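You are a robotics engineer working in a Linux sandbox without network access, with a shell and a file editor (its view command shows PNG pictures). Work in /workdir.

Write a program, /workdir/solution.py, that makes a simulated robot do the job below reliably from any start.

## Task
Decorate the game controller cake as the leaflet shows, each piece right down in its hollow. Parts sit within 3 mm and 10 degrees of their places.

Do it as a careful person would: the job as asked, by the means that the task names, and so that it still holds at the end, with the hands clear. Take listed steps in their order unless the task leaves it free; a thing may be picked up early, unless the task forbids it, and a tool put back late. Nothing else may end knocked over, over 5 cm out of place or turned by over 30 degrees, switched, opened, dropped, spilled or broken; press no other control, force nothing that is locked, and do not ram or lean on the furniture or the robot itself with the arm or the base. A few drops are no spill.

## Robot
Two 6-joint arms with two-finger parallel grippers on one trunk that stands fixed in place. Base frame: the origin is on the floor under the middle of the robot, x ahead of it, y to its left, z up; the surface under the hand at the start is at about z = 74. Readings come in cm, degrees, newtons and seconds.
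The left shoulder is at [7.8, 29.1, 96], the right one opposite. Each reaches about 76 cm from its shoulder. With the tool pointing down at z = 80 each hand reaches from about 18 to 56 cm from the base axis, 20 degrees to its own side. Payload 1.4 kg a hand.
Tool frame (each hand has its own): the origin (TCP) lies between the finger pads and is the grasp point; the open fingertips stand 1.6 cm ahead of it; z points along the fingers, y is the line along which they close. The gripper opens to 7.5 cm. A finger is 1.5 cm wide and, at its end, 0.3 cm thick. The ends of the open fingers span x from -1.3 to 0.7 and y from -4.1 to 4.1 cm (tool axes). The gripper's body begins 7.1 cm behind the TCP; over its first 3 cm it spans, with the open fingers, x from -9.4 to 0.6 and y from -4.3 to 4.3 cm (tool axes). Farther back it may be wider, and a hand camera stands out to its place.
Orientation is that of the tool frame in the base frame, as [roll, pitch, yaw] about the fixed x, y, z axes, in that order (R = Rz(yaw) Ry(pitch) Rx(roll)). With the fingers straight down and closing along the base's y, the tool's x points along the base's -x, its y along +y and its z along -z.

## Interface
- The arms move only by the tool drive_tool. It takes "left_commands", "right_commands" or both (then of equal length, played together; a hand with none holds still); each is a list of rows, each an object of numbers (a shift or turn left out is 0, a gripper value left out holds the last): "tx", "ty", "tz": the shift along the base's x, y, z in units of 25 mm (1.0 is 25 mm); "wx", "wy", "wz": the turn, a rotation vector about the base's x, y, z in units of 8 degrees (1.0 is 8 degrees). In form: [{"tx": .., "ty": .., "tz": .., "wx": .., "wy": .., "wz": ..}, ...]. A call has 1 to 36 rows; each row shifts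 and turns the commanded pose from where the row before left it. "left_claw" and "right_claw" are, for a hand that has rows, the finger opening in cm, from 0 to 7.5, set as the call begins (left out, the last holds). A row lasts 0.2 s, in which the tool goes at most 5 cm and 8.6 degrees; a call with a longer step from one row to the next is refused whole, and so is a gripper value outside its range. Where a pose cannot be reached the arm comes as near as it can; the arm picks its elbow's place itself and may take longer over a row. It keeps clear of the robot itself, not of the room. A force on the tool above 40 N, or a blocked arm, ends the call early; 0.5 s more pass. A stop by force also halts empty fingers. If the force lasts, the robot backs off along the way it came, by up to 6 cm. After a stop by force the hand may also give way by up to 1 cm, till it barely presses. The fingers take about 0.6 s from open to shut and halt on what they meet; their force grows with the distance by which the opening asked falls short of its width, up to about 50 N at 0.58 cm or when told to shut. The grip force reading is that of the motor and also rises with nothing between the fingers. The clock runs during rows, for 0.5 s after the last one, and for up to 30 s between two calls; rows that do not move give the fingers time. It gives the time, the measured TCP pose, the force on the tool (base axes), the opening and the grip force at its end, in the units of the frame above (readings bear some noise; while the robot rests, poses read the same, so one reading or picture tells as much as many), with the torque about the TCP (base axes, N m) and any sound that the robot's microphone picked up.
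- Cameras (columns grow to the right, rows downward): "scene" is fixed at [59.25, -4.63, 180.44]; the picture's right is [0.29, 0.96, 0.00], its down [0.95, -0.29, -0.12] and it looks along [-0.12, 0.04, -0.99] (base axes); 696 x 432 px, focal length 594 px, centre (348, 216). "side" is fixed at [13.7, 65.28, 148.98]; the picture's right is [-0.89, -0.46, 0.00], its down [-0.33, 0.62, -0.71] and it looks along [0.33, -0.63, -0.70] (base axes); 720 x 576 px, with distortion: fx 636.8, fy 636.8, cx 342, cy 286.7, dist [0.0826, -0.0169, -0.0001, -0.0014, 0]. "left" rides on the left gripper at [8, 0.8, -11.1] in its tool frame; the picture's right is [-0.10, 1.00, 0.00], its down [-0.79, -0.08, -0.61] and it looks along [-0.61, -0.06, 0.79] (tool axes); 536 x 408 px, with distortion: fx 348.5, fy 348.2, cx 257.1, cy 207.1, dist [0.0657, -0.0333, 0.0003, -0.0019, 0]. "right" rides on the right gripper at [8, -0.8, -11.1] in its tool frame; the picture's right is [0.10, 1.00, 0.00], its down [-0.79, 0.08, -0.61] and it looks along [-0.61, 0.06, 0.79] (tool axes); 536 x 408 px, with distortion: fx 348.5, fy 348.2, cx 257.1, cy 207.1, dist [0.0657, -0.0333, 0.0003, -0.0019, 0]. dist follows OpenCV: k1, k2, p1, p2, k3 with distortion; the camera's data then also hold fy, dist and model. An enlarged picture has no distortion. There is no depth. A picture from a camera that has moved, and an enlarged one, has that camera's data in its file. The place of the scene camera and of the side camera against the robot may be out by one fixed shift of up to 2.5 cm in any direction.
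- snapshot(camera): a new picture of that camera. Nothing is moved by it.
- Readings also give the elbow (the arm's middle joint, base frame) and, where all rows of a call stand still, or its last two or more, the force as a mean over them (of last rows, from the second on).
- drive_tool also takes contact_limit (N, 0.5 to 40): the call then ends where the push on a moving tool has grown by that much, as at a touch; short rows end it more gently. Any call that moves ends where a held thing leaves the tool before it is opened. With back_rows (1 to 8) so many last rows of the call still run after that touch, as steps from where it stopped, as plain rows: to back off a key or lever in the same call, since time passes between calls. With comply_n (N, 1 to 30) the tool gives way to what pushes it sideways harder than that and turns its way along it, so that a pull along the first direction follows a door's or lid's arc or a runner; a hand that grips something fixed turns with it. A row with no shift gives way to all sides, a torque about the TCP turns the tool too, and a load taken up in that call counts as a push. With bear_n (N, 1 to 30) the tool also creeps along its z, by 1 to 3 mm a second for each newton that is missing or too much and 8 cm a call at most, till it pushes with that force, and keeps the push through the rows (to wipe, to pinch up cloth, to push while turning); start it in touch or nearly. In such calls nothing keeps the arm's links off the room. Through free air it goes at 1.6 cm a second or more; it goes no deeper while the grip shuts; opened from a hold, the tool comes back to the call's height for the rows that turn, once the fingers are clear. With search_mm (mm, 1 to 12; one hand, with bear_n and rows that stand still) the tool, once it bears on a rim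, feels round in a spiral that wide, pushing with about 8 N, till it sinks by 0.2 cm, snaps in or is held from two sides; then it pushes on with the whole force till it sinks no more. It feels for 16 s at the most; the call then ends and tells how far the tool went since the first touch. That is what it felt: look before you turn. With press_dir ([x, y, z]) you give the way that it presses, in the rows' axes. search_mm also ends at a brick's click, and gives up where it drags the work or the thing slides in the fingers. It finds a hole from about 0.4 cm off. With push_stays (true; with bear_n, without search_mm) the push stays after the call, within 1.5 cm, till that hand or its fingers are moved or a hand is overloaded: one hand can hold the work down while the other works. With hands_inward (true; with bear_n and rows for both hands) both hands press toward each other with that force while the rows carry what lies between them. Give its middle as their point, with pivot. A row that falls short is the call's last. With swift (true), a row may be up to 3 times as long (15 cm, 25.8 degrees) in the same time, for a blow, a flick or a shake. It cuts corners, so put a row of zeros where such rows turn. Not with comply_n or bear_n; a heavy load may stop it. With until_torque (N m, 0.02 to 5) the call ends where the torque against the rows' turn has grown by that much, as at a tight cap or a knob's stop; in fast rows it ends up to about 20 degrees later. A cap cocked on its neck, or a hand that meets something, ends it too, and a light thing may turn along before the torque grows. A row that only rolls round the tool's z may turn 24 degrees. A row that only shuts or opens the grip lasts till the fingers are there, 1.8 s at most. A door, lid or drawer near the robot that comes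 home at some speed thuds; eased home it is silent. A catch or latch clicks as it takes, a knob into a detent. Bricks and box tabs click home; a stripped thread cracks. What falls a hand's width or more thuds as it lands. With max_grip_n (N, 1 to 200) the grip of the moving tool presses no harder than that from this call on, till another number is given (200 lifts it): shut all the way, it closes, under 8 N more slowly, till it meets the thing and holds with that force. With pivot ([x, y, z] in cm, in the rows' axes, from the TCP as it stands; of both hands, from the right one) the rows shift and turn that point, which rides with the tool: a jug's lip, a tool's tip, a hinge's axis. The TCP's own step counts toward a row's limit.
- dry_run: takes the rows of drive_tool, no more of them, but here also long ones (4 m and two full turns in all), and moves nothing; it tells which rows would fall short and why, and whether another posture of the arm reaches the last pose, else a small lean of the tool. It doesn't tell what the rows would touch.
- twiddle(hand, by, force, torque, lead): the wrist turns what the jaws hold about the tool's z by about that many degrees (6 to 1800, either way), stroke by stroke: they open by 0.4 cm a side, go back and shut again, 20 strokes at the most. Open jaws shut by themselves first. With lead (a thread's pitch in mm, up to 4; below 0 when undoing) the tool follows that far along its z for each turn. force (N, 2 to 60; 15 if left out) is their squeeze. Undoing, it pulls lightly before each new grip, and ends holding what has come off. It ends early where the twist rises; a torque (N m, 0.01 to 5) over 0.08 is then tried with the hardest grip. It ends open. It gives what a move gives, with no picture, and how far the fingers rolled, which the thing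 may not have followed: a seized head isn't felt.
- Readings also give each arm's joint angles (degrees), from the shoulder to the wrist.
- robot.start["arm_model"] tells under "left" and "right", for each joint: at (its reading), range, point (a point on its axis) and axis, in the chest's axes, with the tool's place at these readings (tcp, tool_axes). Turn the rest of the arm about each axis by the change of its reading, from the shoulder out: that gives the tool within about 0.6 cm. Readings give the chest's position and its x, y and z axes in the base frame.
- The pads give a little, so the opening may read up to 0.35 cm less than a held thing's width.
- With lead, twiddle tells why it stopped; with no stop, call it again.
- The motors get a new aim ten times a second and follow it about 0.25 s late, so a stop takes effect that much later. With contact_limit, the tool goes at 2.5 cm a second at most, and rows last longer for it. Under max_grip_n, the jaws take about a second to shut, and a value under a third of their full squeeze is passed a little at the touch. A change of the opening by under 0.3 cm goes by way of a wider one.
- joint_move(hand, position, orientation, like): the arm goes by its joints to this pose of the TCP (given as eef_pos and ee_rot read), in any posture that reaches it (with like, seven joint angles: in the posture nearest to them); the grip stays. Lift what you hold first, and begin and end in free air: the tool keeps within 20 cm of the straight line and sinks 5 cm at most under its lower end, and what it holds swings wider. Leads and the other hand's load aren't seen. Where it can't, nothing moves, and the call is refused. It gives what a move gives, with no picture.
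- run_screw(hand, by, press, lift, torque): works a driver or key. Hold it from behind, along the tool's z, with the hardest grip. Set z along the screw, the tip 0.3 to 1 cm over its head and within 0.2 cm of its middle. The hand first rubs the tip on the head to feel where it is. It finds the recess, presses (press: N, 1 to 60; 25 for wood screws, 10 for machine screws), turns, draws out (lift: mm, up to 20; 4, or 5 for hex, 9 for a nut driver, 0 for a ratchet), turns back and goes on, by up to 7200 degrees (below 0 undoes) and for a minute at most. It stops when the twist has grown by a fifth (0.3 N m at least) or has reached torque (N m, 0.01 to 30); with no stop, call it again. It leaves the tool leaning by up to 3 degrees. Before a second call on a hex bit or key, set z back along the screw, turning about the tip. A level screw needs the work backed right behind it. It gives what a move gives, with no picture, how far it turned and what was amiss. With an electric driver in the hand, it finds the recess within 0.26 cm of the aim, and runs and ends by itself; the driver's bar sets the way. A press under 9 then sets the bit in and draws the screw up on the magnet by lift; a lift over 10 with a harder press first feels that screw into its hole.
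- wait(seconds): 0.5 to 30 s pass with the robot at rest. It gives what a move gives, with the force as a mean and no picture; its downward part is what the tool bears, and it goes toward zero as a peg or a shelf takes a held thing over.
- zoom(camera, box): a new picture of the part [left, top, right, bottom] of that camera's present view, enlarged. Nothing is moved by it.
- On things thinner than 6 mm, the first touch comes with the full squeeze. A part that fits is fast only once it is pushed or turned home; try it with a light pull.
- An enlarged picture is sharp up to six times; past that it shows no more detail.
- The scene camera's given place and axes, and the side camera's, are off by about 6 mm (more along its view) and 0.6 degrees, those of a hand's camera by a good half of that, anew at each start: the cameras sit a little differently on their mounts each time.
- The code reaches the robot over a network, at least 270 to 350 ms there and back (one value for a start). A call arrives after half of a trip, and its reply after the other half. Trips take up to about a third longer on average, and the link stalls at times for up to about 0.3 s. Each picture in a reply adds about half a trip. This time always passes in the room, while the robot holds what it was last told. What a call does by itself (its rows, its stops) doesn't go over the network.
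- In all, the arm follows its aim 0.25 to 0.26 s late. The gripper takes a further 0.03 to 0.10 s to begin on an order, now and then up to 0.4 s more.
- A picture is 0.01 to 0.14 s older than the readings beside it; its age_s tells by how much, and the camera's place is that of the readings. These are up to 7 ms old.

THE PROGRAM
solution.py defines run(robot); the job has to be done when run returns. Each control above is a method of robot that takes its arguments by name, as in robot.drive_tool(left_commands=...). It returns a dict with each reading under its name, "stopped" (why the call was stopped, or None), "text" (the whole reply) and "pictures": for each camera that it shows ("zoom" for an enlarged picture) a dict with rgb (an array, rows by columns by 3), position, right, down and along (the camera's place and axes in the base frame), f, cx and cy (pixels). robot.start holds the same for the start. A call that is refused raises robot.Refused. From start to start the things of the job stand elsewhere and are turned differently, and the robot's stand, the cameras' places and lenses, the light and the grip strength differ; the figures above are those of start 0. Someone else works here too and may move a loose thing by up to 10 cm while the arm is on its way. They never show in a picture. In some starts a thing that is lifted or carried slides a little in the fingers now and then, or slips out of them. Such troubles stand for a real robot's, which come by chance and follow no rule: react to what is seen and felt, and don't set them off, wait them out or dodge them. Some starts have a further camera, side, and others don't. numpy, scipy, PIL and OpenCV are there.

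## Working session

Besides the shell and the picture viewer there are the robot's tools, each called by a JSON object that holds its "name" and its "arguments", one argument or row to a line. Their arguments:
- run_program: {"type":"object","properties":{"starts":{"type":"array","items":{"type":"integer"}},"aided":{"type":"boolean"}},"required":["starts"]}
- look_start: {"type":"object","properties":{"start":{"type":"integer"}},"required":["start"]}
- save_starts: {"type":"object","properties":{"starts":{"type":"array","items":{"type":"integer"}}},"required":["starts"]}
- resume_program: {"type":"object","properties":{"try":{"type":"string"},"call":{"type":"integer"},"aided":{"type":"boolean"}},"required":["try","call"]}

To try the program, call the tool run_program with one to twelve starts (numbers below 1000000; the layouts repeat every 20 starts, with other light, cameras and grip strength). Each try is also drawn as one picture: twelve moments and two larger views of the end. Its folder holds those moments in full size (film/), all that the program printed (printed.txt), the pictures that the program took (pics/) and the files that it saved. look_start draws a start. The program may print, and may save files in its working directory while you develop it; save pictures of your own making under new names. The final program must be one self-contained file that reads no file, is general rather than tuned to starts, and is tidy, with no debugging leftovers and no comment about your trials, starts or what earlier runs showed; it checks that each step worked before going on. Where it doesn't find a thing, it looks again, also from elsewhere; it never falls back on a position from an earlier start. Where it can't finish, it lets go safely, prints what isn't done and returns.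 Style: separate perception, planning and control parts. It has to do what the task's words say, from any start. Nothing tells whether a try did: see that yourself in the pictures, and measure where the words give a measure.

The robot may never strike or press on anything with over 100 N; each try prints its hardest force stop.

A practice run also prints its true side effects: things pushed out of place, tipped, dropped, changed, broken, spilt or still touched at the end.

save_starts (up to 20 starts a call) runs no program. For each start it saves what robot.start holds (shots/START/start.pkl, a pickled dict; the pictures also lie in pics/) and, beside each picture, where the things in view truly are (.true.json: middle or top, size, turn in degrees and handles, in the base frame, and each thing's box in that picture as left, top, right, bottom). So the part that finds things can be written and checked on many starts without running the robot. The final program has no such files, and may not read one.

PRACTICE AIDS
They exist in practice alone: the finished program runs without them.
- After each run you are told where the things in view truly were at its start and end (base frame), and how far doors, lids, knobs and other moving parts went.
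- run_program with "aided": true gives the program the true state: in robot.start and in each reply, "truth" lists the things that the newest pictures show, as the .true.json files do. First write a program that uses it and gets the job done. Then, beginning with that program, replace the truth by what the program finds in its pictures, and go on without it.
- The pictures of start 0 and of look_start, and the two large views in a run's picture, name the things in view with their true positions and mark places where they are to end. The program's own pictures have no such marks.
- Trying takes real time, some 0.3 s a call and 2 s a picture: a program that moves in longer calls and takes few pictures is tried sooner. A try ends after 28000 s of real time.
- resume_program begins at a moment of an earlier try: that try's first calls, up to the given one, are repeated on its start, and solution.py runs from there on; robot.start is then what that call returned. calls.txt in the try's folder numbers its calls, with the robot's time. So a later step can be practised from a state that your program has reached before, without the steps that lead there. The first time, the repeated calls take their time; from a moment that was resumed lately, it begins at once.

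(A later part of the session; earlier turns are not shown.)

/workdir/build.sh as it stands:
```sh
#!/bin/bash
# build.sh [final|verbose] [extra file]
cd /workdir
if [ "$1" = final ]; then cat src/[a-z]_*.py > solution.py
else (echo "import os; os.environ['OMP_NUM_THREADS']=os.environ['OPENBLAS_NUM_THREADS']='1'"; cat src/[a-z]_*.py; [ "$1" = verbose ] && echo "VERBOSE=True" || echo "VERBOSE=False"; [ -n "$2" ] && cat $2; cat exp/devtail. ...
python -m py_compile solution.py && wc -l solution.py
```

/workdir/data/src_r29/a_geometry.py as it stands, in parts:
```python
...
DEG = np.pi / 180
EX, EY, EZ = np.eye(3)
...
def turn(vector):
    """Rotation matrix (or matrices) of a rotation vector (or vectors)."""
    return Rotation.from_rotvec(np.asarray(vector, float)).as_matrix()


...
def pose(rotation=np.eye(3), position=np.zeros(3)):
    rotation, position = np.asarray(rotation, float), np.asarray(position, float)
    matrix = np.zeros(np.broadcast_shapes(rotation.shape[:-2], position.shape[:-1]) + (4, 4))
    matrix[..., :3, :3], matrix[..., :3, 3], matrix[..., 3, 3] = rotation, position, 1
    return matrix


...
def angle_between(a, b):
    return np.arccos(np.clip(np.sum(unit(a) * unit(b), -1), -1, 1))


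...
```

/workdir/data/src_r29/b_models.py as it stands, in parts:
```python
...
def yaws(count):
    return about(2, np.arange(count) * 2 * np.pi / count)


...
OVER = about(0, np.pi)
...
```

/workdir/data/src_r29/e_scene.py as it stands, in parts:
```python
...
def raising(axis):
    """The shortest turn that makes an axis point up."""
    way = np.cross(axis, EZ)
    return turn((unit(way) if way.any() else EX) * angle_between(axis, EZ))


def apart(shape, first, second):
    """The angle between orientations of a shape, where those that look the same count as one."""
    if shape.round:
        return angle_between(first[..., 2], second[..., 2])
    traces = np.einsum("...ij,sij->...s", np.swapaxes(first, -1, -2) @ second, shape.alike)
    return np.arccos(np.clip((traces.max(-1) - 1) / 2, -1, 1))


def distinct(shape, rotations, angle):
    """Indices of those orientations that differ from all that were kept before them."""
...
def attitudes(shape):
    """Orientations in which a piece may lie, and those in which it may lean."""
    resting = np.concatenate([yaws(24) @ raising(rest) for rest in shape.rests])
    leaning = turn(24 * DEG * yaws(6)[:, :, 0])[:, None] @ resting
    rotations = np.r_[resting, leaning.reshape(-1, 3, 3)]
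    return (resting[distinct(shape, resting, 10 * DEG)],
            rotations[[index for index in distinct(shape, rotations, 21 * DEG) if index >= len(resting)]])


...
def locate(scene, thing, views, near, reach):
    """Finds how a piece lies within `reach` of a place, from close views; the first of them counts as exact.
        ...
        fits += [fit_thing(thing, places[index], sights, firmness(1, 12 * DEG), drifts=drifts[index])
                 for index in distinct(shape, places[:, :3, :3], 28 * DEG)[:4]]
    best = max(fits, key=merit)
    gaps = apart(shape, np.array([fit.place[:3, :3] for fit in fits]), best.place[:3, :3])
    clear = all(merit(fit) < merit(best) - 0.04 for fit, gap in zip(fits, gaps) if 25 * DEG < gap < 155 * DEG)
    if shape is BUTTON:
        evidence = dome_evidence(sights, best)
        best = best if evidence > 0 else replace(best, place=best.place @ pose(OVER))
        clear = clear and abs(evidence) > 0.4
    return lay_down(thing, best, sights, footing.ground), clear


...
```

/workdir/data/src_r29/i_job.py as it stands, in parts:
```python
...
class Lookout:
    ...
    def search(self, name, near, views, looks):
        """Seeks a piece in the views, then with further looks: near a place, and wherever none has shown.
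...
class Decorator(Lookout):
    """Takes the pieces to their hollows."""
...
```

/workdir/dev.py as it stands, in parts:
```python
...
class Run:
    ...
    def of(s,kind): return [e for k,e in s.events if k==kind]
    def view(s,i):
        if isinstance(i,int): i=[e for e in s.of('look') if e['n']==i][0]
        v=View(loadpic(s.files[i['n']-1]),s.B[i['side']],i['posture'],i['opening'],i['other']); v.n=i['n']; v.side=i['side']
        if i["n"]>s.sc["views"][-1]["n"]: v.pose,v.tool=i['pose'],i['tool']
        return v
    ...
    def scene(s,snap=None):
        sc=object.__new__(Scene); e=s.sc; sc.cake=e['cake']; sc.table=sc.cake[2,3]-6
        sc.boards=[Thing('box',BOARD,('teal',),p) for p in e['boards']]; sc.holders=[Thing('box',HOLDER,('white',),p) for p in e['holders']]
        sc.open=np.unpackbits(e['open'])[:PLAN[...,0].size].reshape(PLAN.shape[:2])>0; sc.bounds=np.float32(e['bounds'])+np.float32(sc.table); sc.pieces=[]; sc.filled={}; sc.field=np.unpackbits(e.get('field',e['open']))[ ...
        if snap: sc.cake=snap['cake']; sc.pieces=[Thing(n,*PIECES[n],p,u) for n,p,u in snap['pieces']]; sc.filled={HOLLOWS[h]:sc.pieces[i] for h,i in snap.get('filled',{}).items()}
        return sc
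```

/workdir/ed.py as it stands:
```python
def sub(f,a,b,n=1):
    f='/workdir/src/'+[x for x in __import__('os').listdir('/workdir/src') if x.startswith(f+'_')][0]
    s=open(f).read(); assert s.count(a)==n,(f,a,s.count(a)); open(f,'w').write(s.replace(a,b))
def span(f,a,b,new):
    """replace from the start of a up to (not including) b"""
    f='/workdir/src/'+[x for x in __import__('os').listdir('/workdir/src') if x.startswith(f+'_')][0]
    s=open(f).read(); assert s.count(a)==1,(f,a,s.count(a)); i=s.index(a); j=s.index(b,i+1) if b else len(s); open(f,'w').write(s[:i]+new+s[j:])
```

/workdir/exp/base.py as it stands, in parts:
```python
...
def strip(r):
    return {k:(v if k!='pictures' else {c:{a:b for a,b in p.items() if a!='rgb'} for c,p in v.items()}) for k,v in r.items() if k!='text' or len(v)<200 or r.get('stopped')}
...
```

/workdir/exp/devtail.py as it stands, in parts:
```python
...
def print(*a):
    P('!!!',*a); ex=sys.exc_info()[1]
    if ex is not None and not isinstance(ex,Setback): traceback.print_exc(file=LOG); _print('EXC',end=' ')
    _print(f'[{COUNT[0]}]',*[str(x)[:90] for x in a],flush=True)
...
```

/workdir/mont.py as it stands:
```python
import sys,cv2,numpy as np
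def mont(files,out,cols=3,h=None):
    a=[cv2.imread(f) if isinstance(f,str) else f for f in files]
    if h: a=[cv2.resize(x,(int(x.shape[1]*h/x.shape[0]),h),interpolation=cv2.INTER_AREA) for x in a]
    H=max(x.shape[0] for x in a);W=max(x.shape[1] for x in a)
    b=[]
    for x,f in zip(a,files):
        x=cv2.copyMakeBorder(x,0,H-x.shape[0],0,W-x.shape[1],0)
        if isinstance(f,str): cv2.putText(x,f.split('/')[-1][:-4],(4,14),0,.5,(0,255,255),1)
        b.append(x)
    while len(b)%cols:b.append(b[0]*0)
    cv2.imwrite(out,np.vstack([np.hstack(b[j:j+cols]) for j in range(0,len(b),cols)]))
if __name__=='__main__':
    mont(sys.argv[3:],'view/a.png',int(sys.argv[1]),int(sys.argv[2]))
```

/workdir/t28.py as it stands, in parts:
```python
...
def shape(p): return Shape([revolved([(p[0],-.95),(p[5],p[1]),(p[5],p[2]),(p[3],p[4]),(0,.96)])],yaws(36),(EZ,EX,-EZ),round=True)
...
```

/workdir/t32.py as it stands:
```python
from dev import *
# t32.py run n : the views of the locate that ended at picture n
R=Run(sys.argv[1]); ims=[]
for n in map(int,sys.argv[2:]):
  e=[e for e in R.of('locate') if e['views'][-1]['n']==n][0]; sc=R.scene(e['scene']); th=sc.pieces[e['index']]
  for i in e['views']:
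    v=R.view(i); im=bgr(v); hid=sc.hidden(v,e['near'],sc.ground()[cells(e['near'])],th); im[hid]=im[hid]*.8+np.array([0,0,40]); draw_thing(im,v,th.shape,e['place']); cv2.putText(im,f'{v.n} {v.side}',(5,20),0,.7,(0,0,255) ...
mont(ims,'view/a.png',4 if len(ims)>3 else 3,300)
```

```bash
cd /workdir; for r in runs/029_*; do echo == $r; grep -E 'MISSED|SHORT|DRY|STOPPED|SOUND|NO VIEW|SEARCH|FOLLOW|CAKE MOVED|!!!|UNCLEAR|LAYOVER' $r/log.txt | cut -c1-200; done; sed -n '/===== cross/,/===== bar/p' runs/029_start87/log.txt | cut -c1-170
```

```text
== runs/029_start80
[71|176]   MISSED [-0.12  0.04  0.1 ]
[95|246] dest [31.    0.   74.62] tilt 90 LAYOVER bend 72 lean -0
[160|460] !!! All pieces are in place.
== runs/029_start82
[87|228] dest [31.    7.   74.72] tilt 90 LAYOVER bend 51 lean 0
[93|252] dest [ 32.5  -51.25  74.84] tilt 13 LAYOVER bend 64 lean -24
[108|299] !!! orange button: the orange button is no longer where it was
[120|332] SEARCH orange button [ 51.72 -45.73  74.65]
[175|505] !!! All pieces are in place.
== runs/029_start83
[146|418] !!! All pieces are in place.
== runs/029_start84
[58|137] dest [36.25 14.5  75.  ] tilt 0 LAYOVER bend 89 lean -0
[115|328] dest [ 31.25 -52.75  75.09] tilt 90 LAYOVER bend 91 lean 0
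[158|471] !!! All pieces are in place.
== runs/029_start87
[57|136] STOPPED stopped in row 13 (left hand): the held thing left the tool; the commanded pose is now the measured one
[57|136] !!! cross: the cross slipped out of the fingers
[105|301]   MISSED [-0.06 -0.11 -0.66]
[166|493] !!! All pieces are in place.
== runs/029_start88
[163|486] !!! All pieces are in place.
== runs/029_start90
[40|90] locate green button [ 35.46 -21.97  74.91] tilt 180 s[0.83 0.84] UNCLEAR el [62, 33] [ 0.5 -0.3]
[152|430] !!! All pieces are in place.
[55|128] ===== cross t 655 cpu 95 sim 352
[56|131]   aim_at [ 0.05  0.11 -0.05] [ 0.1 -0.1  0.3] s [0.95] 222 
[57|133]   aim_at [-0.   -0.01  0.  ] [-0.1  0.  -0.2] s [0.95] 222 
[57|134]     trim [ 0.06 -0.01  0.05] -> [ 0.06 -0.01  0.05]
[57|135]   shut left 4.92 lean 22 tips 1.39
[57|136] STOPPED stopped in row 13 (left hand): the held thing left the tool; the commanded pose is now the measured one
[57|136] !!! cross: the cross slipped out of the fingers
[57|139] resync left True
[59|142] locate cross [41.09 35.34 75.36] tilt 14 s[0.95 0.95] clear el [60, 28] 
[60|145]   aim_at [ 0.14 -0.02  0.  ] [-0.1 -0.3 -0.1] s [0.96] 218 
[61|147]   aim_at [-0.04  0.07 -0.03] [-0.1 -0.1  0.1] s [0.94] 217 
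[61|148]     trim [-0.06 -0.04 -0.05] -> [-0.06 -0.04 -0.05]
[61|149]   shut left 4.89 lean 36 tips 1.38
[62|151]   check_hold [ 0.01 -0.02  0.01] [-0.  -0.1  0.4] s [0.96] 187 
[62|151] dest [54.51  8.87 80.43] tilt 0 IN bend 47 lean 22
[64|155]   measure [-0.03  0.01  0.03] [-0.   0.3 -0.1] s [0.93 0.95] 326 
[64|155]     over seat [0.22 0.   3.06] tilt 0.1 yaw -0.3
[64|160]     line_up [ 0.7  -0.1   0.09] -> [-0. -0. -0.] 5
[66|162]     rims right [0.04 0.02 0.07] 0.69/198 0.70/197 doubt 0.01
[66|162]   measure [-0.04 -0.01  0.02] [0.2 0.1 0.5] s [0.91 0.92] 318 
[66|162]     over seat [-0.1   0.18  1.07] tilt 1.6 yaw 0.7
[66|169]     line_up [-0.05 -0.18 -0.05] -> [-0.17  0.01 -0.03] 6
[68|171]   measure [-0.03  0.01  0.02] [ 0.  -0.1 -0.2] s [0.91 0.94] 318 
[68|171]     over seat [0.11 0.44 1.38] tilt 1.1 yaw 0.7
[68|175]     line_up [-0.22  0.   -0.04] -> [ 0.01 -0.02 -0.03] 4
[70|177]     rims right [0.02 0.01 0.05] 0.67/193 0.67/193 doubt 0.01
[70|177]   measure [-0.06 -0.    0.04] [0.  0.1 0.1] s [0.88 0.94] 320 
[70|177]     over seat [0.11 0.21 1.43] tilt 1.3 yaw 0.6
[70|177]     line_up [ 0.03 -0.01 -0.04] -> [ 0.03 -0.01 -0.04] 0
[70|178]   dip 1.53 sunk [ 0.07 -0.02  0.52] F [-0.4, 0.1, 0.7]
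[70|179]   ENTERED [ 0.07 -0.02  0.51]
[72|183] seated? cross [-0.05  0.04 -0.01] [-0.3 -0.  -0. ] [0.93 0.86] 192 
[72|183] ===== bar t 790 cpu 105 sim 465
```

```bash
cd /workdir; grep -E 'green' runs/029_start90/log.txt | cut -c1-170; for r in runs/029_*; do grep -E 'seated\? .*button' $r/log.txt | head -4 | sed 's/.*\[\([^[]*\)\]$/[\1]/' | tr '\n' ' '; echo; done; python t32.py runs/029_start90 41
```

```text
[40|90] locate green button [ 35.46 -21.97  74.91] tilt 180 s[0.83 0.84] UNCLEAR el [62, 33] [ 0.5 -0.3]
[41|92] locate green button [ 35.43 -22.04  74.93] tilt 90 s[0.42 0.2  0.79] clear el [62, 33, 48] [ 0.  -0.7 -0.2]
[42|94] locate green button [ 35.46 -21.94  74.99] tilt 0 s[0.83 0.84 0.92 0.9 ] clear el [62, 33, 48, 31] [0.4 1.  1.  1. ]
[97|262] ===== green button t 1074 cpu 121 sim 643
[108|291] seated? green button [-0.08  0.01 -0.  ] [ 0.6 -0.2 -0.2] [0.9  0.89] 104 [0.8 0.7]
[152|430] seated? green button [-0.03  0.    0.02] [ 0.2 -0.1 -0.1] [0.61 0.82] 32 [0. 0.]
[0. 0.] [0.8 0.9] [0.8 1. ] [0.9 1. ] 
[0.  0.8] [1.  0.7] [0.7 0.5] [0.7 0.5] 
[1. 1.] [1.  0.6] [1.  0.8] [0.9 0.6] 
[1.  0.5] [1.  0.5] [1. 0.] [1.  0.5] 
[0.6 1. ] [0.9 1. ] [0.8 0.8] [0.5 1. ] 
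[0.5 0.5] [0.9 0.8] [0.9 0.5] [1.  0.8] 
[0.  0.4] [0.8 0.7] [0.9 0.9] [0.8 0.7] 
```

View /workdir/view/a.png

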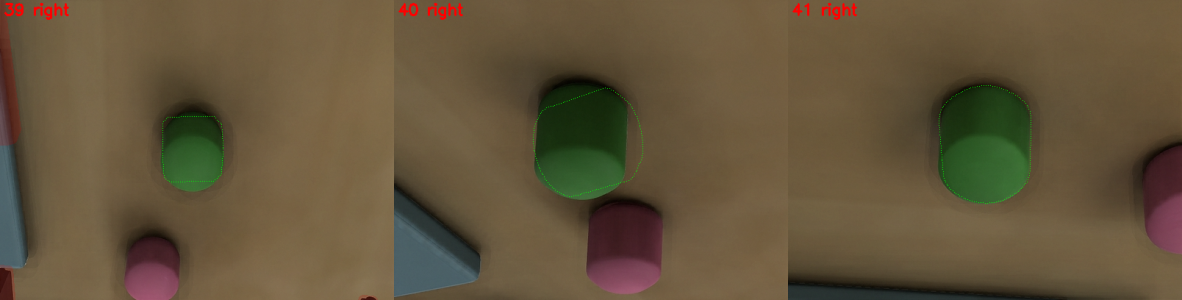

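```bash
cd /workdir; cat > t57.py <<'EOF'
from dev import *
import dev
R=Run(sys.argv[1])
_f=dev.fit_thing
def ft(thing,start,sights,firm,reach=.4,prior=None,drifts=None):
    f=_f(thing,start,sights,firm,reach,prior,drifts)
    print('  from tilt %.0f'%(angle_between(start[:3,2],EZ)/DEG),start[:3,3],np.round(drifts,2).tolist(),'-> tilt %.0f'%(angle_between(f.place[:3,2],EZ)/DEG),f.place[:3,3],np.round(f.supports,2),np.round(f.drifts,2).tolist()); return f
dev.fit_thing=ft
for e in R.of('locate'):
    if e['views'][-1]['n'] in map(int,sys.argv[2:]):
        sc=R.scene(e['scene']); th=sc.pieces[e['index']]; V=[R.view(v) for v in e['views']]; print(e['near'],e['reach'],sc.table)
        f,c=locate(sc,th,V,e['near'],e['reach']); print(f.place[:3,3],c)
EOF
python t57.py runs/029_start90 40 41
```

```text
[ 35.54 -22.05  74.94] 1.1560000000000001 73.87741059090553
  from tilt 180 [ 35.46 -22.    74.97] [[0.0, 0.0, 0.0], [0.14, -0.1, -0.1]] -> tilt 178 [ 35.47 -22.04  75.05] [0.86 0.86] [[-0.0, 0.0, 0.0], [0.1, -0.19, -0.11]]
  from tilt 0 [ 35.46 -21.96  75.04] [[0.0, 0.0, 0.0], [0.15, -0.11, -0.11]] -> tilt 1 [ 35.46 -22.04  75.15] [0.84 0.87] [[-0.0, 0.0, 0.0], [0.12, -0.17, -0.1]]
  from tilt 90 [ 35.46 -22.    74.97] [[0.0, 0.0, 0.0], [0.14, -0.1, -0.1]] -> tilt 96 [ 35.55 -22.1   75.07] [0.37 0.64] [[-0.0, 0.0, 0.0], [0.02, -0.14, -0.12]]
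  from tilt 90 [ 35.46 -21.96  75.04] [[0.0, 0.0, 0.0], [0.15, -0.11, -0.11]] -> tilt 86 [ 35.56 -22.    75.08] [0.35 0.61] [[-0.0, 0.0, 0.0], [0.06, -0.13, -0.1]]
  from tilt 24 [ 35.46 -21.96  75.04] [[0.0, 0.0, 0.0], [0.15, -0.11, -0.11]] -> tilt 2 [ 35.46 -22.04  75.14] [0.84 0.86] [[-0.0, 0.0, 0.0], [0.13, -0.17, -0.09]]
  from tilt 156 [ 35.46 -21.99  74.95] [[0.0, 0.0, 0.0], [0.21, -0.15, -0.15]] -> tilt 180 [ 35.47 -22.06  75.06] [0.85 0.84] [[-0.0, 0.0, 0.0], [0.09, -0.2, -0.11]]
  from tilt 67 [ 35.46 -21.99  75.1 ] [[0.0, 0.0, 0.0], [0.2, -0.14, -0.14]] -> tilt 70 [ 35.55 -22.06  75.03] [0.15 0.75] [[-0.0, 0.0, 0.0], [0.07, -0.06, -0.04]]
  from tilt 113 [ 35.39 -22.04  75.02] [[0.0, 0.0, 0.0], [0.24, -0.17, -0.17]] -> tilt 112 [ 35.51 -22.16  74.97] [0.19 0.73] [[-0.0, 0.0, 0.0], [0.05, -0.08, -0.04]]
  from tilt 180 [ 35.47 -22.04  75.05] [[-0.0, 0.0, 0.0], [0.1, -0.19, -0.11]] -> tilt 180 [ 35.46 -21.97  74.91] [0.83 0.84] [[-0.0, 0.0, 0.0], [0.13, -0.24, 0.01]]
[ 35.46 -21.97  74.91] False
[ 35.54 -22.05  74.94] 1.1560000000000001 73.87741059090553
  from tilt 90 [ 35.53 -21.92  74.83] [[0.0, 0.0, 0.0], [-0.01, -0.03, -0.03], [-0.03, -0.07, -0.06]] -> tilt 86 [ 35.53 -22.07  75.05] [0.46 0.23 0.81] [[-0.0, -0.0, 0.0], [0.02, -0.0, 0.0], [-0.01, 0.01, -0.01]]
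  from tilt 90 [ 35.47 -22.07  74.81] [[0.0, 0.0, 0.0], [-0.01, 0.02, 0.07], [-0.05, 0.0, -0.04]] -> tilt 91 [ 35.49 -22.06  75.04] [0.4  0.56 0.29] [[0.0, 0.0, 0.0], [0.08, -0.17, -0.07], [-0.09, -0.02, -0.02]]
  from tilt 90 [ 35.46 -21.91  74.8 ] [[0.0, 0.0, 0.0], [0.06, -0.04, -0.08], [0.07, 0.0, 0.03]] -> tilt 94 [ 35.42 -22.09  75.01] [0.36 0.22 0.63] [[-0.0, 0.0, 0.0], [0.06, -0.08, -0.02], [-0.01, 0.05, -0.02]]
  from tilt 90 [ 35.39 -21.99  74.79] [[0.0, 0.0, 0.0], [0.02, -0.02, -0.01], [0.01, -0.01, -0.01]] -> tilt 87 [ 35.42 -22.06  75.03] [0.45 0.21 0.78] [[0.0, 0.0, 0.0], [-0.01, 0.01, -0.01], [-0.05, -0.01, -0.0]]
  from tilt 67 [ 35.53 -21.98  74.79] [[0.0, 0.0, 0.0], [-0.03, 0.01, 0.02], [-0.03, -0.01, -0.02]] -> tilt 84 [ 35.52 -22.06  75.04] [0.47 0.23 0.8 ] [[0.0, -0.0, -0.0], [0.01, 0.03, 0.01], [-0.02, -0.0, 0.0]]
  from tilt 67 [ 35.53 -21.91  74.81] [[0.0, 0.0, 0.0], [0.07, -0.02, 0.04], [-0.02, -0.01, -0.07]] -> tilt 71 [ 35.48 -21.99  75.06] [0.23 0.74 0.15] [[-0.0, 0.0, 0.0], [0.14, -0.14, -0.07], [-0.02, 0.03, -0.01]]
  from tilt 113 [ 35.47 -22.04  74.75] [[0.0, 0.0, 0.0], [0.02, 0.02, 0.02], [0.02, 0.05, 0.04]] -> tilt 95 [ 35.47 -22.05  74.97] [0.65 0.25 0.43] [[-0.0, 0.0, 0.0], [0.12, -0.12, -0.08], [0.02, -0.03, 0.03]]
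  from tilt 67 [ 35.39 -21.94  74.84] [[0.0, 0.0, 0.0], [0.05, -0.02, -0.02], [0.03, 0.02, 0.01]] -> tilt 86 [ 35.46 -21.96  75.03] [0.66 0.26 0.48] [[-0.0, 0.0, 0.0], [0.1, -0.11, -0.09], [0.02, -0.05, -0.01]]
  from tilt 90 [ 35.53 -22.07  75.05] [[-0.0, -0.0, 0.0], [0.02, -0.0, 0.0], [-0.01, 0.01, -0.01]] -> tilt 90 [ 35.43 -22.04  74.93] [0.42 0.2  0.79] [[-0.0, 0.0, 0.0], [0.02, 0.02, 0.05], [-0.01, -0.02, 0.05]]
[ 35.43 -22.04  74.93] True
```

```bash
cd /workdir; cat > e_tmp.py <<'EOF'
from ed import *
sub('e','''    """Orientations in which a piece may lie, and those in which it may lean."""
    resting = np.concatenate([yaws(24) @ raising(rest) for rest in shape.rests])
    leaning = turn(24 * DEG * yaws(6)[:, :, 0])[:, None] @ resting
    rotations = np.r_[resting, leaning.reshape(-1, 3, 3)]
    return (resting[distinct(shape, resting, 10 * DEG)],
            rotations[[index for index in distinct(shape, rotations, 21 * DEG) if index >= len(resting)]])
''','''    """Orientations in which a piece stands upright, those in which it may lie, and those in which it may lean."""
    resting = np.concatenate([yaws(24) @ raising(rest) for rest in shape.rests])
    leaning = turn(24 * DEG * yaws(6)[:, :, 0])[:, None] @ resting
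    rotations = np.r_[resting, leaning.reshape(-1, 3, 3)]
    return (*(some[distinct(shape, some, 10 * DEG)] for some in np.split(resting, [24])),
            rotations[[index for index in distinct(shape, rotations, 21 * DEG) if index >= len(resting)]])
''')
EOF
python e_tmp.py; cat > t58.py <<'EOF'
from dev import *
cv2.setNumThreads(1)
for run in sys.argv[1:]:
    R=Run(run); t=time.time(); n=0
    for e in R.of('locate'):
        sc=R.scene(e['scene']); th=sc.pieces[e['index']]; V=[R.view(v) for v in e['views']]
        f,c=locate(sc,th,V,e['near'],e['reach']); n+=1
        d=np.linalg.norm(f.place[:3,3]-e['place'][:3,3]); a=apart(th.shape,f.place[:3,:3],e['place'][:3,:3])/DEG
        if d>.1 or a>3 or not c or sorted(f.supports)[-2]<.62: print('  ',V[-1].n,th.name,'d %.2f a %.0f'%(d,a),'tilt %.0f'%(angle_between(f.place[:3,2],EZ)/DEG),c,np.round(f.supports,2))
    print(run,n,'%.1f s each'%((time.time()-t)/n),flush=True)
EOF
export OMP_NUM_THREADS=1 OPENBLAS_NUM_THREADS=1; timeout 570 python t58.py runs/028_* > /tmp/c1.txt 2>&1 & timeout 570 python t58.py runs/029_* > /tmp/c2.txt 2>&1; wait; cat /tmp/c1.txt /tmp/c2.txt
```

```text
runs/028_start65 10 2.1 s each
runs/028_start71 13 2.0 s each
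   28 bar d 0.00 a 0 tilt 15 False [0.7  0.18]
runs/028_start72 13 2.2 s each
runs/028_start74 11 1.8 s each
runs/028_start76 14 2.0 s each
runs/028_start78 11 1.9 s each
runs/028_start81 11 1.8 s each
runs/029_start80 11 1.9 s each
runs/029_start82 13 1.9 s each
runs/029_start83 10 1.9 s each
runs/029_start84 12 1.8 s each
runs/029_start87 11 2.2 s each
runs/029_start88 10 2.0 s each
   40 green button d 0.00 a 0 tilt 180 False [0.83 0.84]
   41 green button d 0.12 a 90 tilt 0 True [0.83 0.84 0.93]
runs/029_start90 12 1.9 s each
```

```bash
cd /workdir; python - <<'EOF'
import re,glob,numpy as np
S=[]
for f in sorted(glob.glob('runs/02[2-9]_*/log.txt')):
    for l in open(f):
        m=re.search(r'locate (\w+) button .* tilt (\d+) s\[.*?\] (\w+) el \[(.*?)\] \[(.*?)\]',l)
        if m:
            v=np.array(m[5].split(),float); S.append(abs(v.sum()))
            if abs(v.sum())<1.0 or int(m[2])>150: print(f[5:-8],l.strip()[:130])
print(len(S),np.percentile(S,[1,5,10,50]))
EOF
```

```text
022_start19 [36|80] locate green button [ 55.63 -29.95  74.64] tilt 180 s[0.91 0.86] UNCLEAR el [55, 32] [0.1 0.2]
022_start19 [37|82] locate green button [ 55.65 -29.96  74.61] tilt 180 s[0.92 0.86 0.9 ] clear el [55, 32, 47] [0.1 0.2 1. ]
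023_start54 [36|80] locate red button [ 46.77 -31.24  75.73] tilt 0 s[0.9  0.84] clear el [62, 25] [0.9 0. ]
025_start79 [40|89] locate green button [ 55.55 -30.22  74.56] tilt 180 s[0.93 0.86] clear el [56, 32] [0.7 0.3]
026_start67 [32|74] locate green button [35.39 -1.74 74.84] tilt 0 s[0.86 0.8 ] clear el [62, 32] [-0.5 -0.3]
026_start67 [118|362] locate pink button [58.81 -8.68 80.74] tilt 90 s[0.23 0.03] UNCLEAR el [52, 25] [ 0.1 -0.3]
026_start70 [36|80] locate green button [ 35.49 -21.84  74.85] tilt 0 s[0.73 0.79] clear el [63, 32] [-0.2 -0.7]
027_start60 [111|300] locate pink button [35.78 -0.27 75.24] tilt 89 s[0.89 0.92] UNCLEAR el [63, 33] [0. 0.]
027_start60 [112|302] locate pink button [35.78 -0.12 74.95] tilt 90 s[0.84 0.88 0.91] clear el [63, 33, 44] [0.  0.  0.8]
027_start64 [44|99] locate pink button [ 54.05 -49.63  75.11] tilt 90 s[0.87 0.83] clear el [59, 32] [0.6 0. ]
029_start80 [36|82] locate pink button [ 49.25 -16.04  74.62] tilt 90 s[0.87 0.9 ] clear el [62, 32] [0.  0.8]
029_start90 [40|90] locate green button [ 35.46 -21.97  74.91] tilt 180 s[0.83 0.84] UNCLEAR el [62, 33] [ 0.5 -0.3]
029_start90 [41|92] locate green button [ 35.43 -22.04  74.93] tilt 90 s[0.42 0.2  0.79] clear el [62, 33, 48] [ 0.  -0.7 -0.2]
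289 [0.288 1.    1.    1.8  ]
```

```bash
cd /workdir; cat > e_tmp.py <<'EOF'
from ed import *
sub('e','clear = clear and abs(evidence) > 0.4','clear = clear and abs(evidence) > 0.95')
EOF
python e_tmp.py; cat > exp/inject3.py <<'EOF'

# ---- fault injection: the first close look at one button gets its way up wrong ----
_locate0=locate; FLIP={}
def locate(scene,thing,views,near,reach):
    f,c=_locate0(scene,thing,views,near,reach)
    if 'which' not in FLIP: FLIP['which']=('orange','green','yellow','pink')[int(abs(scene.cake[1,3])*1000)%4]+' button'
    if thing.name==FLIP['which'] and not FLIP.get('done') and c:
        FLIP['done']=True; f=replace(f,place=f.place@pose(OVER)); print('INJECT flip',thing.name)
    return f,c
_pd=Decorator.put_down
def put_down(job,arm,handling,angles,place):
    _pd(job,arm,handling,angles,place)
    if handling.piece.name==FLIP.get('which') and not FLIP.get('in'): FLIP['done']=False
Decorator.put_down=put_down
_ins=Decorator.try_entering
def try_entering(job,arm,*a):
    r=_ins(job,arm,*a)
    if r and arm.piece.name==FLIP.get('which'): FLIP['in']=True
    return r
Decorator.try_entering=try_entering
EOF
./build.sh dev exp/inject3.py
```

```text
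2529 solution.py
```

{"name": "run_program", "arguments": {
  "starts": [20,10,3,8],
  "aided": true
}}

```text
start 20: the program ran to its end; ended at 1166 s after 561 calls; force stops 0; side effects: none; picture: runs/030_start20/film.png
truly, at the start (base frame, cm): controller cake middle [52.2, 2.0, 77.0], turned -88.0 degrees; pink sugar button middle [48.4, -15.7, 75.0], turned -161.0 degrees; green sugar button middle [63.9, -20.9, 75.0], turned -156.0 degrees; yellow sugar button middle [58.1, -36.9, 75.0], turned 139.0 degrees; orange sugar button middle [37.9, -26.6, 75.0], turned 19.0 degrees; sugar cross middle [44.3, 38.8, 75.9], turned -108.0 degrees; sugar bar middle [38.4, 26.1, 74.9], turned 84.0 degrees; chocolate thumb stick middle [50.8, 26.9, 77.4], turned -21.0 degrees; sugar bar middle [36.5, 30.6, 74.9], turned -129.0 degrees; chocolate thumb stick middle [36.3, 15.3, 76.4], turned 73.0 degrees; red sugar button middle [46.5, -30.5, 75.9], turned 90.0 degrees; button board middle [51.5, -26.5, 74.5], turned -90.0 degrees; stick board middle [52.4, 30.8, 75.4], turned -90.0 degrees
truly, at the end (base frame, cm): controller cake middle [52.2, 2.0, 77.0], turned -88.0 degrees; pink sugar button middle [57.4, -6.6, 80.3], turned -145.0 degrees; green sugar button middle [54.9, -9.2, 80.3], turned -143.0 degrees; yellow sugar button middle [52.5, -6.7, 80.3], turned -105.0 degrees; orange sugar button middle [54.8, -4.2, 80.3], turned 45.0 degrees; sugar cross middle [54.3, 10.9, 80.3], turned -88.0 degrees; sugar bar middle [55.9, 0.2, 80.3], turned 93.0 degrees; chocolate thumb stick middle [49.6, 6.0, 80.4], turned -42.0 degrees; sugar bar middle [55.8, 4.1, 80.3], turned -89.0 degrees; chocolate thumb stick middle [49.9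, -2.0, 80.4], turned 52.0 degrees; red sugar button middle [46.5, -30.5, 75.9], turned 90.0 degrees; button board middle [51.5, -26.5, 74.5], turned -90.0 degrees; stick board middle [52.4, 30.8, 75.4], turned -90.0 degrees
[44] INJECT flip yellow button
[127] INJECT flip yellow button
[162] All pieces are in place.

start 10: the program ran to its end; ended at 2115 s after 1016 calls; force stops 0; side effects: none; picture: runs/030_start10/film.png
truly, at the start (base frame, cm): controller cake middle [51.7, 2.3, 77.0], turned -85.0 degrees; pink sugar button middle [37.3, -18.3, 75.0], turned -141.0 degrees; green sugar button middle [36.1, -23.1, 75.0], turned 118.0 degrees; yellow sugar button middle [63.6, -32.3, 75.0], turned 5.0 degrees; orange sugar button middle [36.4, -3.5, 75.0], turned -151.0 degrees; sugar cross middle [43.9, 32.9, 75.9], turned 80.0 degrees; sugar bar middle [54.2, 35.2, 75.9], turned 95.0 degrees; chocolate thumb stick middle [61.8, 37.8, 76.4], turned -74.0 degrees; sugar bar middle [37.0, 22.4, 74.9], turned -137.0 degrees; chocolate thumb stick middle [63.0, 26.1, 76.4], turned -34.0 degrees; red sugar button middle [46.5, -30.5, 75.9], turned 90.0 degrees; button board middle [51.5, -26.5, 74.5], turned -90.0 degrees; stick board middle [51.5, 29.5, 75.4], turned -90.0 degrees
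truly, at the end (base frame, cm): controller cake middle [51.7, 2.3, 77.0], turned -85.0 degrees; pink sugar button middle [57.3, -6.1, 80.3], turned -138.0 degrees; green sugar button middle [55.0, -8.8, 80.3], turned 121.0 degrees; yellow sugar button middle [52.3, -6.5, 80.4], turned 22.0 degrees; orange sugar button middle [54.6, -3.8, 80.3], turned 157.0 degrees; sugar cross middle [53.4, 11.3, 80.3], turned 95.0 degrees; sugar bar middle [55.1, 4.6, 80.3], turned 93.0 degrees; chocolate thumb stick middle [49.0, 6.0, 80.4], turned -99.0 degrees; sugar bar middle [55.5, 0.7, 80.3], turned -86.0 degrees; chocolate thumb stick middle [49.6, -1.8, 80.4], turned -53.0 degrees; red sugar button middle [46.5, -30.5, 75.9], turned 90.0 degrees; stick board middle [51.5, 29.5, 75.4], turned -90.0 degrees; button board middle [51.5, -26.5, 74.5], turned -90.0 degrees
[36] INJECT flip orange button
[116] INJECT flip orange button
[167] bar: the bar is no longer where it was
[172] bar: the bar is no longer where it was
[176] bar: the bar is no longer where it was
[181] bar: the bar is no longer where it was
[201] bar: the bar is no longer where it was
[245] bar: the bar is no longer where it was
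[249] bar: the bar is no longer where it was
[269] bar: the bar is no longer where it was
[273] bar: the bar is no longer where it was
[291] All pieces are in place.

start 3: the program ran to its end; ended at 1098 s after 517 calls; force stops 0; side effects: none; picture: runs/030_start3/film.png
truly, at the start (base frame, cm): controller cake middle [46.6, 4.4, 77.0], turned -178.0 degrees; pink sugar button middle [52.2, -11.6, 75.9], turned 118.0 degrees; green sugar button middle [38.0, -10.5, 75.0], turned -31.0 degrees; yellow sugar button middle [55.4, -26.8, 75.0], turned 63.0 degrees; orange sugar button middle [60.1, -26.4, 75.0], turned -31.0 degrees; sugar cross middle [53.4, 53.0, 74.9], turned -43.0 degrees; sugar bar middle [44.7, 49.4, 74.9], turned -8.0 degrees; chocolate thumb stick middle [36.1, 30.5, 76.4], turned 93.0 degrees; sugar bar middle [36.4, 19.6, 74.9], turned 62.0 degrees; chocolate thumb stick middle [62.3, 21.7, 76.4], turned 30.0 degrees; red sugar button middle [46.5, -20.5, 75.9], turned 90.0 degrees; button board middle [51.5, -16.5, 74.5], turned -90.0 degrees; stick board middle [51.5, 34.6, 75.4], turned -88.0 degrees
truly, at the end (base frame, cm): controller cake middle [46.6, 4.4, 77.0], turned -178.0 degrees; pink sugar button middle [37.9, -0.8, 80.3], turned -86.0 degrees; green sugar button middle [35.4, 1.6, 80.3], turned 9.0 degrees; yellow sugar button middle [37.9, 4.2, 80.4], turned -75.0 degrees; orange sugar button middle [40.4, 1.7, 80.3], turned 76.0 degrees; sugar cross middle [55.5, 2.4, 80.3], turned -87.0 degrees; sugar bar middle [44.7, 0.8, 80.3], turned 2.0 degrees; chocolate thumb stick middle [42.6, 6.7, 80.4], turned 68.0 degrees; sugar bar middle [48.7, 0.9, 80.3], turned 2.0 degrees; chocolate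 thumb stick middle [50.6, 6.9, 80.4], turned 6.0 degrees; red sugar button middle [46.5, -20.5, 75.9], turned 90.0 degrees; stick board middle [51.5, 34.6, 75.4], turned -88.0 degrees; button board middle [51.5, -16.5, 74.5], turned -90.0 degrees
[38] INJECT flip pink button
[99] INJECT flip pink button
[150] All pieces are in place.

start 8: the program ran to its end; ended at 1453 s after 668 calls; force stops 0; side effects: none; picture: runs/030_start8/film.png
truly, at the start (base frame, cm): controller cake middle [51.7, 7.0, 77.0], turned -91.0 degrees; pink sugar button middle [38.1, -20.9, 75.0], turned 111.0 degrees; green sugar button middle [36.6, -5.9, 75.0], turned 109.0 degrees; yellow sugar button middle [59.7, -29.8, 75.9], turned -172.0 degrees; orange sugar button middle [62.5, -20.2, 75.0], turned -3.0 degrees; sugar cross middle [47.2, 46.3, 74.9], turned 31.0 degrees; sugar bar middle [36.9, 5.6, 74.9], turned 31.0 degrees; chocolate thumb stick middle [36.6, 26.3, 76.4], turned -146.0 degrees; sugar bar middle [59.6, 37.2, 75.9], turned -105.0 degrees; chocolate thumb stick middle [52.3, 37.0, 77.4], turned -37.0 degrees; red sugar button middle [46.5, -25.5, 75.9], turned 90.0 degrees; button board middle [51.5, -21.5, 74.5], turned -90.0 degrees; stick board middle [51.5, 34.5, 75.4], turned -90.0 degrees
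truly, at the end (base frame, cm): controller cake middle [51.7, 7.0, 77.0], turned -91.0 degrees; pink sugar button middle [56.5, -1.9, 80.3], turned 60.0 degrees; green sugar button middle [54.0, -4.4, 80.3], turned 102.0 degrees; yellow sugar button middle [51.6, -1.8, 80.4], turned -151.0 degrees; orange sugar button middle [54.1, 0.6, 80.3], turned 17.0 degrees; sugar cross middle [54.2, 15.8, 80.3], turned -90.0 degrees; sugar bar middle [55.3, 9.0, 80.3], turned 87.0 degrees; chocolate thumb stick middle [49.4, 11.0, 80.4], turned -158.0 degrees; sugar bar middle [55.2, 4.9, 80.3], turned -91.0 degrees; chocolate thumb stick middle [49.3, 3.0, 80.4], turned -69.0 degrees; red sugar button middle [46.5, -25.5, 75.9], turned 90.0 degrees; stick board middle [51.5, 34.5, 75.4], turned -90.0 degrees; button board middle [51.5, -21.5, 74.5], turned -90.0 degrees
[40] INJECT flip pink button
[96] INJECT flip pink button
[102] INJECT flip pink button
[113] orange button: the orange button is no longer where it was
[190] All pieces are in place.
```

```bash
cd /workdir; sed -n '/^\[15[0-9]|/,/^\[210|/p' runs/030_start10/log.txt | cut -c1-180 | head -120
```

```text
[150|439]   aim_at [ 0.06 -0.17 -0.2 ] [0.1 0.5 0.1] s [0.93] 173 
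[151|441]   aim_at [-0.08  0.02 -0.04] [ 0.1  0.1 -0. ] s [0.92] 174 
[151|444]     trim [0.21 0.04 0.34] -> [0.01 0.01 0.19]
[151|445]   shut left 3.08 lean 22 tips 2.80
[152|447]   check_hold [-0.04 -0.02  0.04] [ 0.1  0.8 -0. ] s [0.94] 180 
[152|447] dest [47.44  7.58 80.55] tilt 0 IN bend 76 lean 24
[154|451]   measure [ 0.01  0.   -0.  ] [-0.   0.1  0.1] s [0.9  0.72] 188 
[154|451]     over seat [-0.08 -0.04  3.5 ] tilt 0.6 yaw -39.8
[154|454]     line_up [ 0.55 -0.37  0.1 ] -> [-0.   -0.04 -0.02] 3
[156|456]     rims right [0.02 0.01 0.03] 0.65/47 0.66/47 doubt 0.01
[156|456]   measure [-0.02  0.    0.01] [-0.  -0.1  0. ] s [0.87 0.64] 186 
[156|456]     over seat [0.03 0.25 2.62] tilt 1.0 yaw -28.2
[156|459]     line_up [-0.04 -0.07 -0.02] -> [ 0.02  0.03 -0.01] 3
[158|461]     rims right [0.01 0.01 0.03] 0.64/46 0.64/46 doubt 0.01
[158|461]   measure [-0.01  0.01  0.  ] [-0.   0.1  0. ] s [0.88 0.71] 186 
[158|461]     over seat [0.08 0.15 2.62] tilt 0.7 yaw -32.2
[158|462]     line_up [ 0.06 -0.03 -0.01] -> [ 0.01  0.   -0.01] 1
[158|463]   dip 1.34 sunk [ 0.1  -0.04  0.5 ] F [-3.6, 3.4, -0.1]
[158|465]   ENTERED [-0.02  0.07  1.92]
[160|469]     rims right [0. 0. 0.] 0.51/18 0.51/18 doubt 0.06
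[160|469] seated? stick [ 0.03 -0.09  0.08] [0.6 0.8 0.1] [0.89 0.8 ] 116 
[161|474]     rims left [ 0.22  0.1  -0.06] 0.69/32 0.67/33 doubt 0.01
[162|478] seated? cross [-0.03 -0.02 -0.  ] [ 0.4 -0.2  0.6] [0.81 0.89] 86 
[162|478] seated? bar [-0.22  0.03  0.06] [ 0.2 -0.6  0.3] [0.71 0.74] 50 
[162|478] seated? bar [-0.02  0.04  0.03] [ 0.6  0.1 -0.7] [0.81 0.76] 49 
[162|478] seated? pink button [-0.   -0.   -0.02] [-0.2 -0.1  0. ] [0.73 0.8 ] 41 [0. 0.]
[162|478] seated? green button [-0.02 -0.01 -0.01] [ 0.2 -0.1 -0. ] [0.62 0.83] 34 [0. 0.]
[162|478] seated? orange button [-0.01  0.    0.12] [-0.5 -0.2  0. ] [0.77 0.78] 46 [0. 0.]
[162|478] seated? yellow button [-0.   -0.    0.01] [ 0.1 -0.2 -0. ] [0.72 0.84] 40 [0. 0.]
[162|478] seated? stick [0.04 0.05 0.03] [ 0.7  0.9 -0.4] [0.78 0.86] 108 
[162|478] seated? stick [-0.02 -0.    0.07] [-0.3  2.  -0.3] [0.84 0.78] 107 
[162|478] ===== bar t 1999 cpu 181 sim 1123
[164|482] locate bar [54.08  2.62 81.1 ] tilt 90 s[0.54 0.2 ] UNCLEAR el [57, 20] 
[165|484] locate bar [54.15  2.22 80.48] tilt 22 s[0.9  0.12 0.94] clear el [56, 21, 49] 
[166|487]   aim_at [0.06 0.02 0.04] [ 0.3  0.  -1.3] s [0.55] 69 
[167|489]   aim_at [-0.06  0.18 -0.02] [-0.  -0.  -0.1] s [0.25] 74 
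[167|489] !!! bar: the bar is no longer where it was
[169|495] locate bar [53.95  1.97 81.02] tilt 29 s[0.51 0.3 ] clear el [58, 21] 
[170|497] locate bar [54.06  2.22 80.67] tilt 30 s[0.67 0.19 0.38] clear el [58, 22, 42] 
[171|499] locate bar [54.13  2.17 80.39] tilt 21 s[0.91 0.06 0.94 0.94] clear el [58, 23, 42, 48] 
[172|503]   aim_at [2.17 1.85 0.23] [ 0.  -0.   0.1] s [0.37] 94 
[172|503] !!! bar: the bar is no longer where it was
[174|508] locate bar [54.02  2.7  81.11] tilt 90 s[0.53 0.21] clear el [57, 20] 
[175|510] locate bar [54.07  2.34 80.69] tilt 17 s[0.64 0.31 0.89] clear el [57, 21, 48] 
[176|513]   aim_at [-0.39  1.15 -0.18] [ 0.5 -0.2 -1.5] s [0.71] 88 
[176|513] !!! bar: the bar is no longer where it was
[178|520] locate bar [54.12  2.59 81.22] tilt 90 s[0.46 0.22] UNCLEAR el [57, 21] 
[179|522] locate bar [54.24  2.15 80.87] tilt 0 s[0.3  0.31 0.36] clear el [56, 22, 49] 
[180|524] locate bar [54.    2.13 80.37] tilt 21 s[0.91 0.07 0.93 0.95] clear el [57, 23, 49, 40] 
[181|527]   aim_at [1.84 0.96 0.25] [ 0.2  0.  -0.8] s [0.33] 100 
[181|527] !!! bar: the bar is no longer where it was
[183|532] locate bar [53.69  1.91 81.43] tilt 89 s[0.6  0.29] clear el [57, 22] 
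[184|534] locate bar [54.04  2.3  80.51] tilt 21 s[0.55 0.08 0.93] clear el [57, 23, 42] 
[185|536] locate bar [54.5   3.09 81.53] tilt 66 s[0.15 0.15 0.16 0.19] UNCLEAR el [57, 23, 42, 48] 
[186|539] cake in place [0. 0. 0. 0. 0. 0.]
[196|564] look again [array([ 51.  , -24.85]), array([49.19, 31.31]), array([54.26, 31.43])] -> [array([ 50.97, -24.85]), array([49.15, 31.26]), array([54.18, 31.35])]
[196|564] SEARCH bar [54.5   3.09 81.53]
[198|568] locate bar [53.93  2.82 81.13] tilt 90 s[0.55 0.19] clear el [58, 20] 
[199|570] locate bar [53.96  2.28 80.8 ] tilt 18 s[0.4  0.35 0.72] UNCLEAR el [57, 21, 49] 
[200|572] locate bar [54.03  2.37 80.39] tilt 21 s[0.88 0.1  0.94 0.9 ] clear el [58, 22, 49, 40] 
[200|572] search -> [54.03  2.37 80.39]
[201|576]   aim_at [2.2  1.78 0.21] [ 0.4  0.1 -0.6] s [0.38] 91 
[201|576] !!! bar: the bar is no longer where it was
[203|582] locate bar [53.98  2.85 81.1 ] tilt 90 s[0.53 0.18] UNCLEAR el [58, 20] 
[204|584] locate bar [54.05  2.37 80.54] tilt 16 s[0.59 0.14 0.93] clear el [57, 21, 49] 
[205|586] locate bar [53.97  3.49 81.68] tilt 90 s[0.24 0.14 0.09 0.03] clear el [57, 18, 46, 37] 
[207|593] cake in place [0. 0. 0. 0. 0. 0.]
[217|618] look again [array([ 50.97, -24.85]), array([49.15, 31.26]), array([54.18, 31.35])] -> [array([ 50.97, -24.98]), array([49.24, 31.31]), array([54.23, 31.42])]
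[217|618] SEARCH bar [53.97  3.49 81.68]
[219|622] locate bar [54.21  2.64 81.17] tilt 90 s[0.49 0.19] clear el [57, 21] 
[220|624] locate bar [54.23  2.64 81.17] tilt 90 s[0.48 0.15 0.07] clear el [56, 23, 43] 
[221|626] locate bar [54.21  2.65 81.18] tilt 90 s[0.49 0.14 0.07 0.12] UNCLEAR el [57, 24, 43, 33] 
[224|632] locate bar [44.27  1.99 75.65] tilt 0 s[0. 0.] UNCLEAR el [61, 26] 
[234|656] locate bar [58.34  3.89 78.37] tilt 90 s[0.   0.22] clear el [62, 34] 
[235|658] locate bar [60.    4.58 75.06] tilt 111 s[0.02 0.   0.34] UNCLEAR el [63, 34, 51] 
[236|661] locate bar [60.33  5.29 74.75] tilt 0 s[0.   0.   0.13 0.26] UNCLEAR el [61, 35, 53, 30] 
[243|679] locate bar [53.91  2.71 81.17] tilt 90 s[0.49 0.18] UNCLEAR el [58, 21] 
[244|681] locate bar [53.97  2.36 80.73] tilt 18 s[0.64 0.31 0.8 ] clear el [58, 22, 48] 
[244|681] search -> [53.97  2.36 80.73]
[245|684]   aim_at [-0.29  1.25 -0.21] [ 0.5 -0.1 -1.3] s [0.7] 85 
[245|684] !!! bar: the bar is no longer where it was
[247|691] locate bar [54.14  2.6  81.23] tilt 90 s[0.4  0.24] clear el [58, 22] 
[248|693] locate bar [54.06  2.34 80.74] tilt 16 s[0.64 0.29 0.82] clear el [57, 23, 47] 
[249|697]   aim_at [1.87 0.75 0.23] [-0.2 -0.   1.3] s [0.29] 113 
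[249|697] !!! bar: the bar is no longer where it was
[251|703] locate bar [54.2   2.64 81.19] tilt 90 s[0.35 0.27] clear el [59, 22] 
[252|705] locate bar [54.1   2.24 80.66] tilt 18 s[0.56 0.11 0.5 ] clear el [58, 23, 49] 
[253|707] locate bar [54.05  2.75 81.29] tilt 14 s[0.27 0.12 0.26 0.18] UNCLEAR el [58, 23, 49, 40] 
[255|714] cake in place [0. 0. 0. 0. 0. 0.]
[265|739] look again [array([ 50.97, -24.98]), array([49.24, 31.31]), array([54.23, 31.42])] -> [array([ 50.83, -24.99]), array([49.24, 31.26]), array([54.23, 31.35])]
[265|739] SEARCH bar [54.05  2.75 81.29]
[267|743] locate bar [54.1   2.75 81.49] tilt 92 s[0.44 0.28] UNCLEAR el [57, 21] 
[268|745] locate bar [54.09  2.36 80.64] tilt 18 s[0.67 0.31 0.91] clear el [57, 22, 48] 
[268|745] search -> [54.09  2.36 80.64]
[269|748]   aim_at [ 0.28 -0.03  0.13] [0.2 0.  1.6] s [0.29] 91 
[269|748] !!! bar: the bar is no longer where it was
[271|753] locate bar [53.92  2.17 81.04] tilt 28 s[0.67 0.28] clear el [57, 22] 
[272|755] locate bar [54.16  2.21 80.35] tilt 21 s[0.9  0.09 0.94] clear el [57, 23, 42] 
[273|759]   aim_at [2.15 1.79 0.24] [ 0.1  0.  -0.2] s [0.37] 91 
[273|759] !!! bar: the bar is no longer where it was
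[275|764] locate bar [54.04  2.64 81.13] tilt 90 s[0.5  0.19] clear el [58, 20] 
[276|766] locate bar [54.07  2.24 80.59] tilt 17 s[0.64 0.11 0.89] clear el [58, 21, 48] 
[277|769]   aim_at [-0.48  0.7  -0.1 ] [ 0.4 -0.5 -1.4] s [0.74] 92 
[278|771]   aim_at [ 0.17  0.08 -0.09] [ 0.3 -0.6 -0. ] s [0.82] 84 
[278|772]     trim [-0.04 -0.05 -0.02] -> [-0.04 -0.05 -0.02]
[278|773]   shut left 1.11 lean 26 tips 0.40
[279|775]   check_hold [ 0.09 -0.55 -0.26] [-2.   2.6  0. ] s [0.86] 95 
[279|775] dest [54.08  2.3  80.4 ] tilt 0 IN bend 38 lean 28
[281|781]   measure [ 0.   -0.14 -0.1 ] [-0.2  0.5 -0.4] s [0.92 0.9 ] 140 
[281|781]     over seat [-0.11 -0.27  4.19] tilt 0.2 yaw -0.0
[281|788]     line_up [ 1.19 -0.56  0.2 ] -> [ 0.19 -0.1   0.04] 6
[282|789]     rims left [0. 0. 0.] 0.63/25 0.70/24 doubt 0.06
[283|790]   measure [0.1  0.01 0.08] [-0.9 -0.1  0.6] s [0.91 0.9 ] 126 
[283|790]     over seat [-0.03  0.05  1.08] tilt 0.6 yaw 0.2
[283|797]     line_up [ 0.1  -0.11  0.01] -> [-0.04 -0.03 -0.02] 6
[285|799]   measure [-0.03 -0.07 -0.05] [-0.3 -0.  -1.3] s [0.9  0.86] 130 
[285|799]     over seat [ 0.09 -0.07  0.95] tilt 0.6 yaw -3.2
[285|804]     line_up [0.16 0.05 0.  ] -> [ 0.03 -0.02 -0.03] 5
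[286|805]     rims left [0.11 0.06 0.26] 0.54/41 0.73/44 doubt 0.01
[287|806]   measure [ 0.02 -0.11 -0.05] [-0.3 -0.2  0.4] s [0.9  0.89] 134 
```

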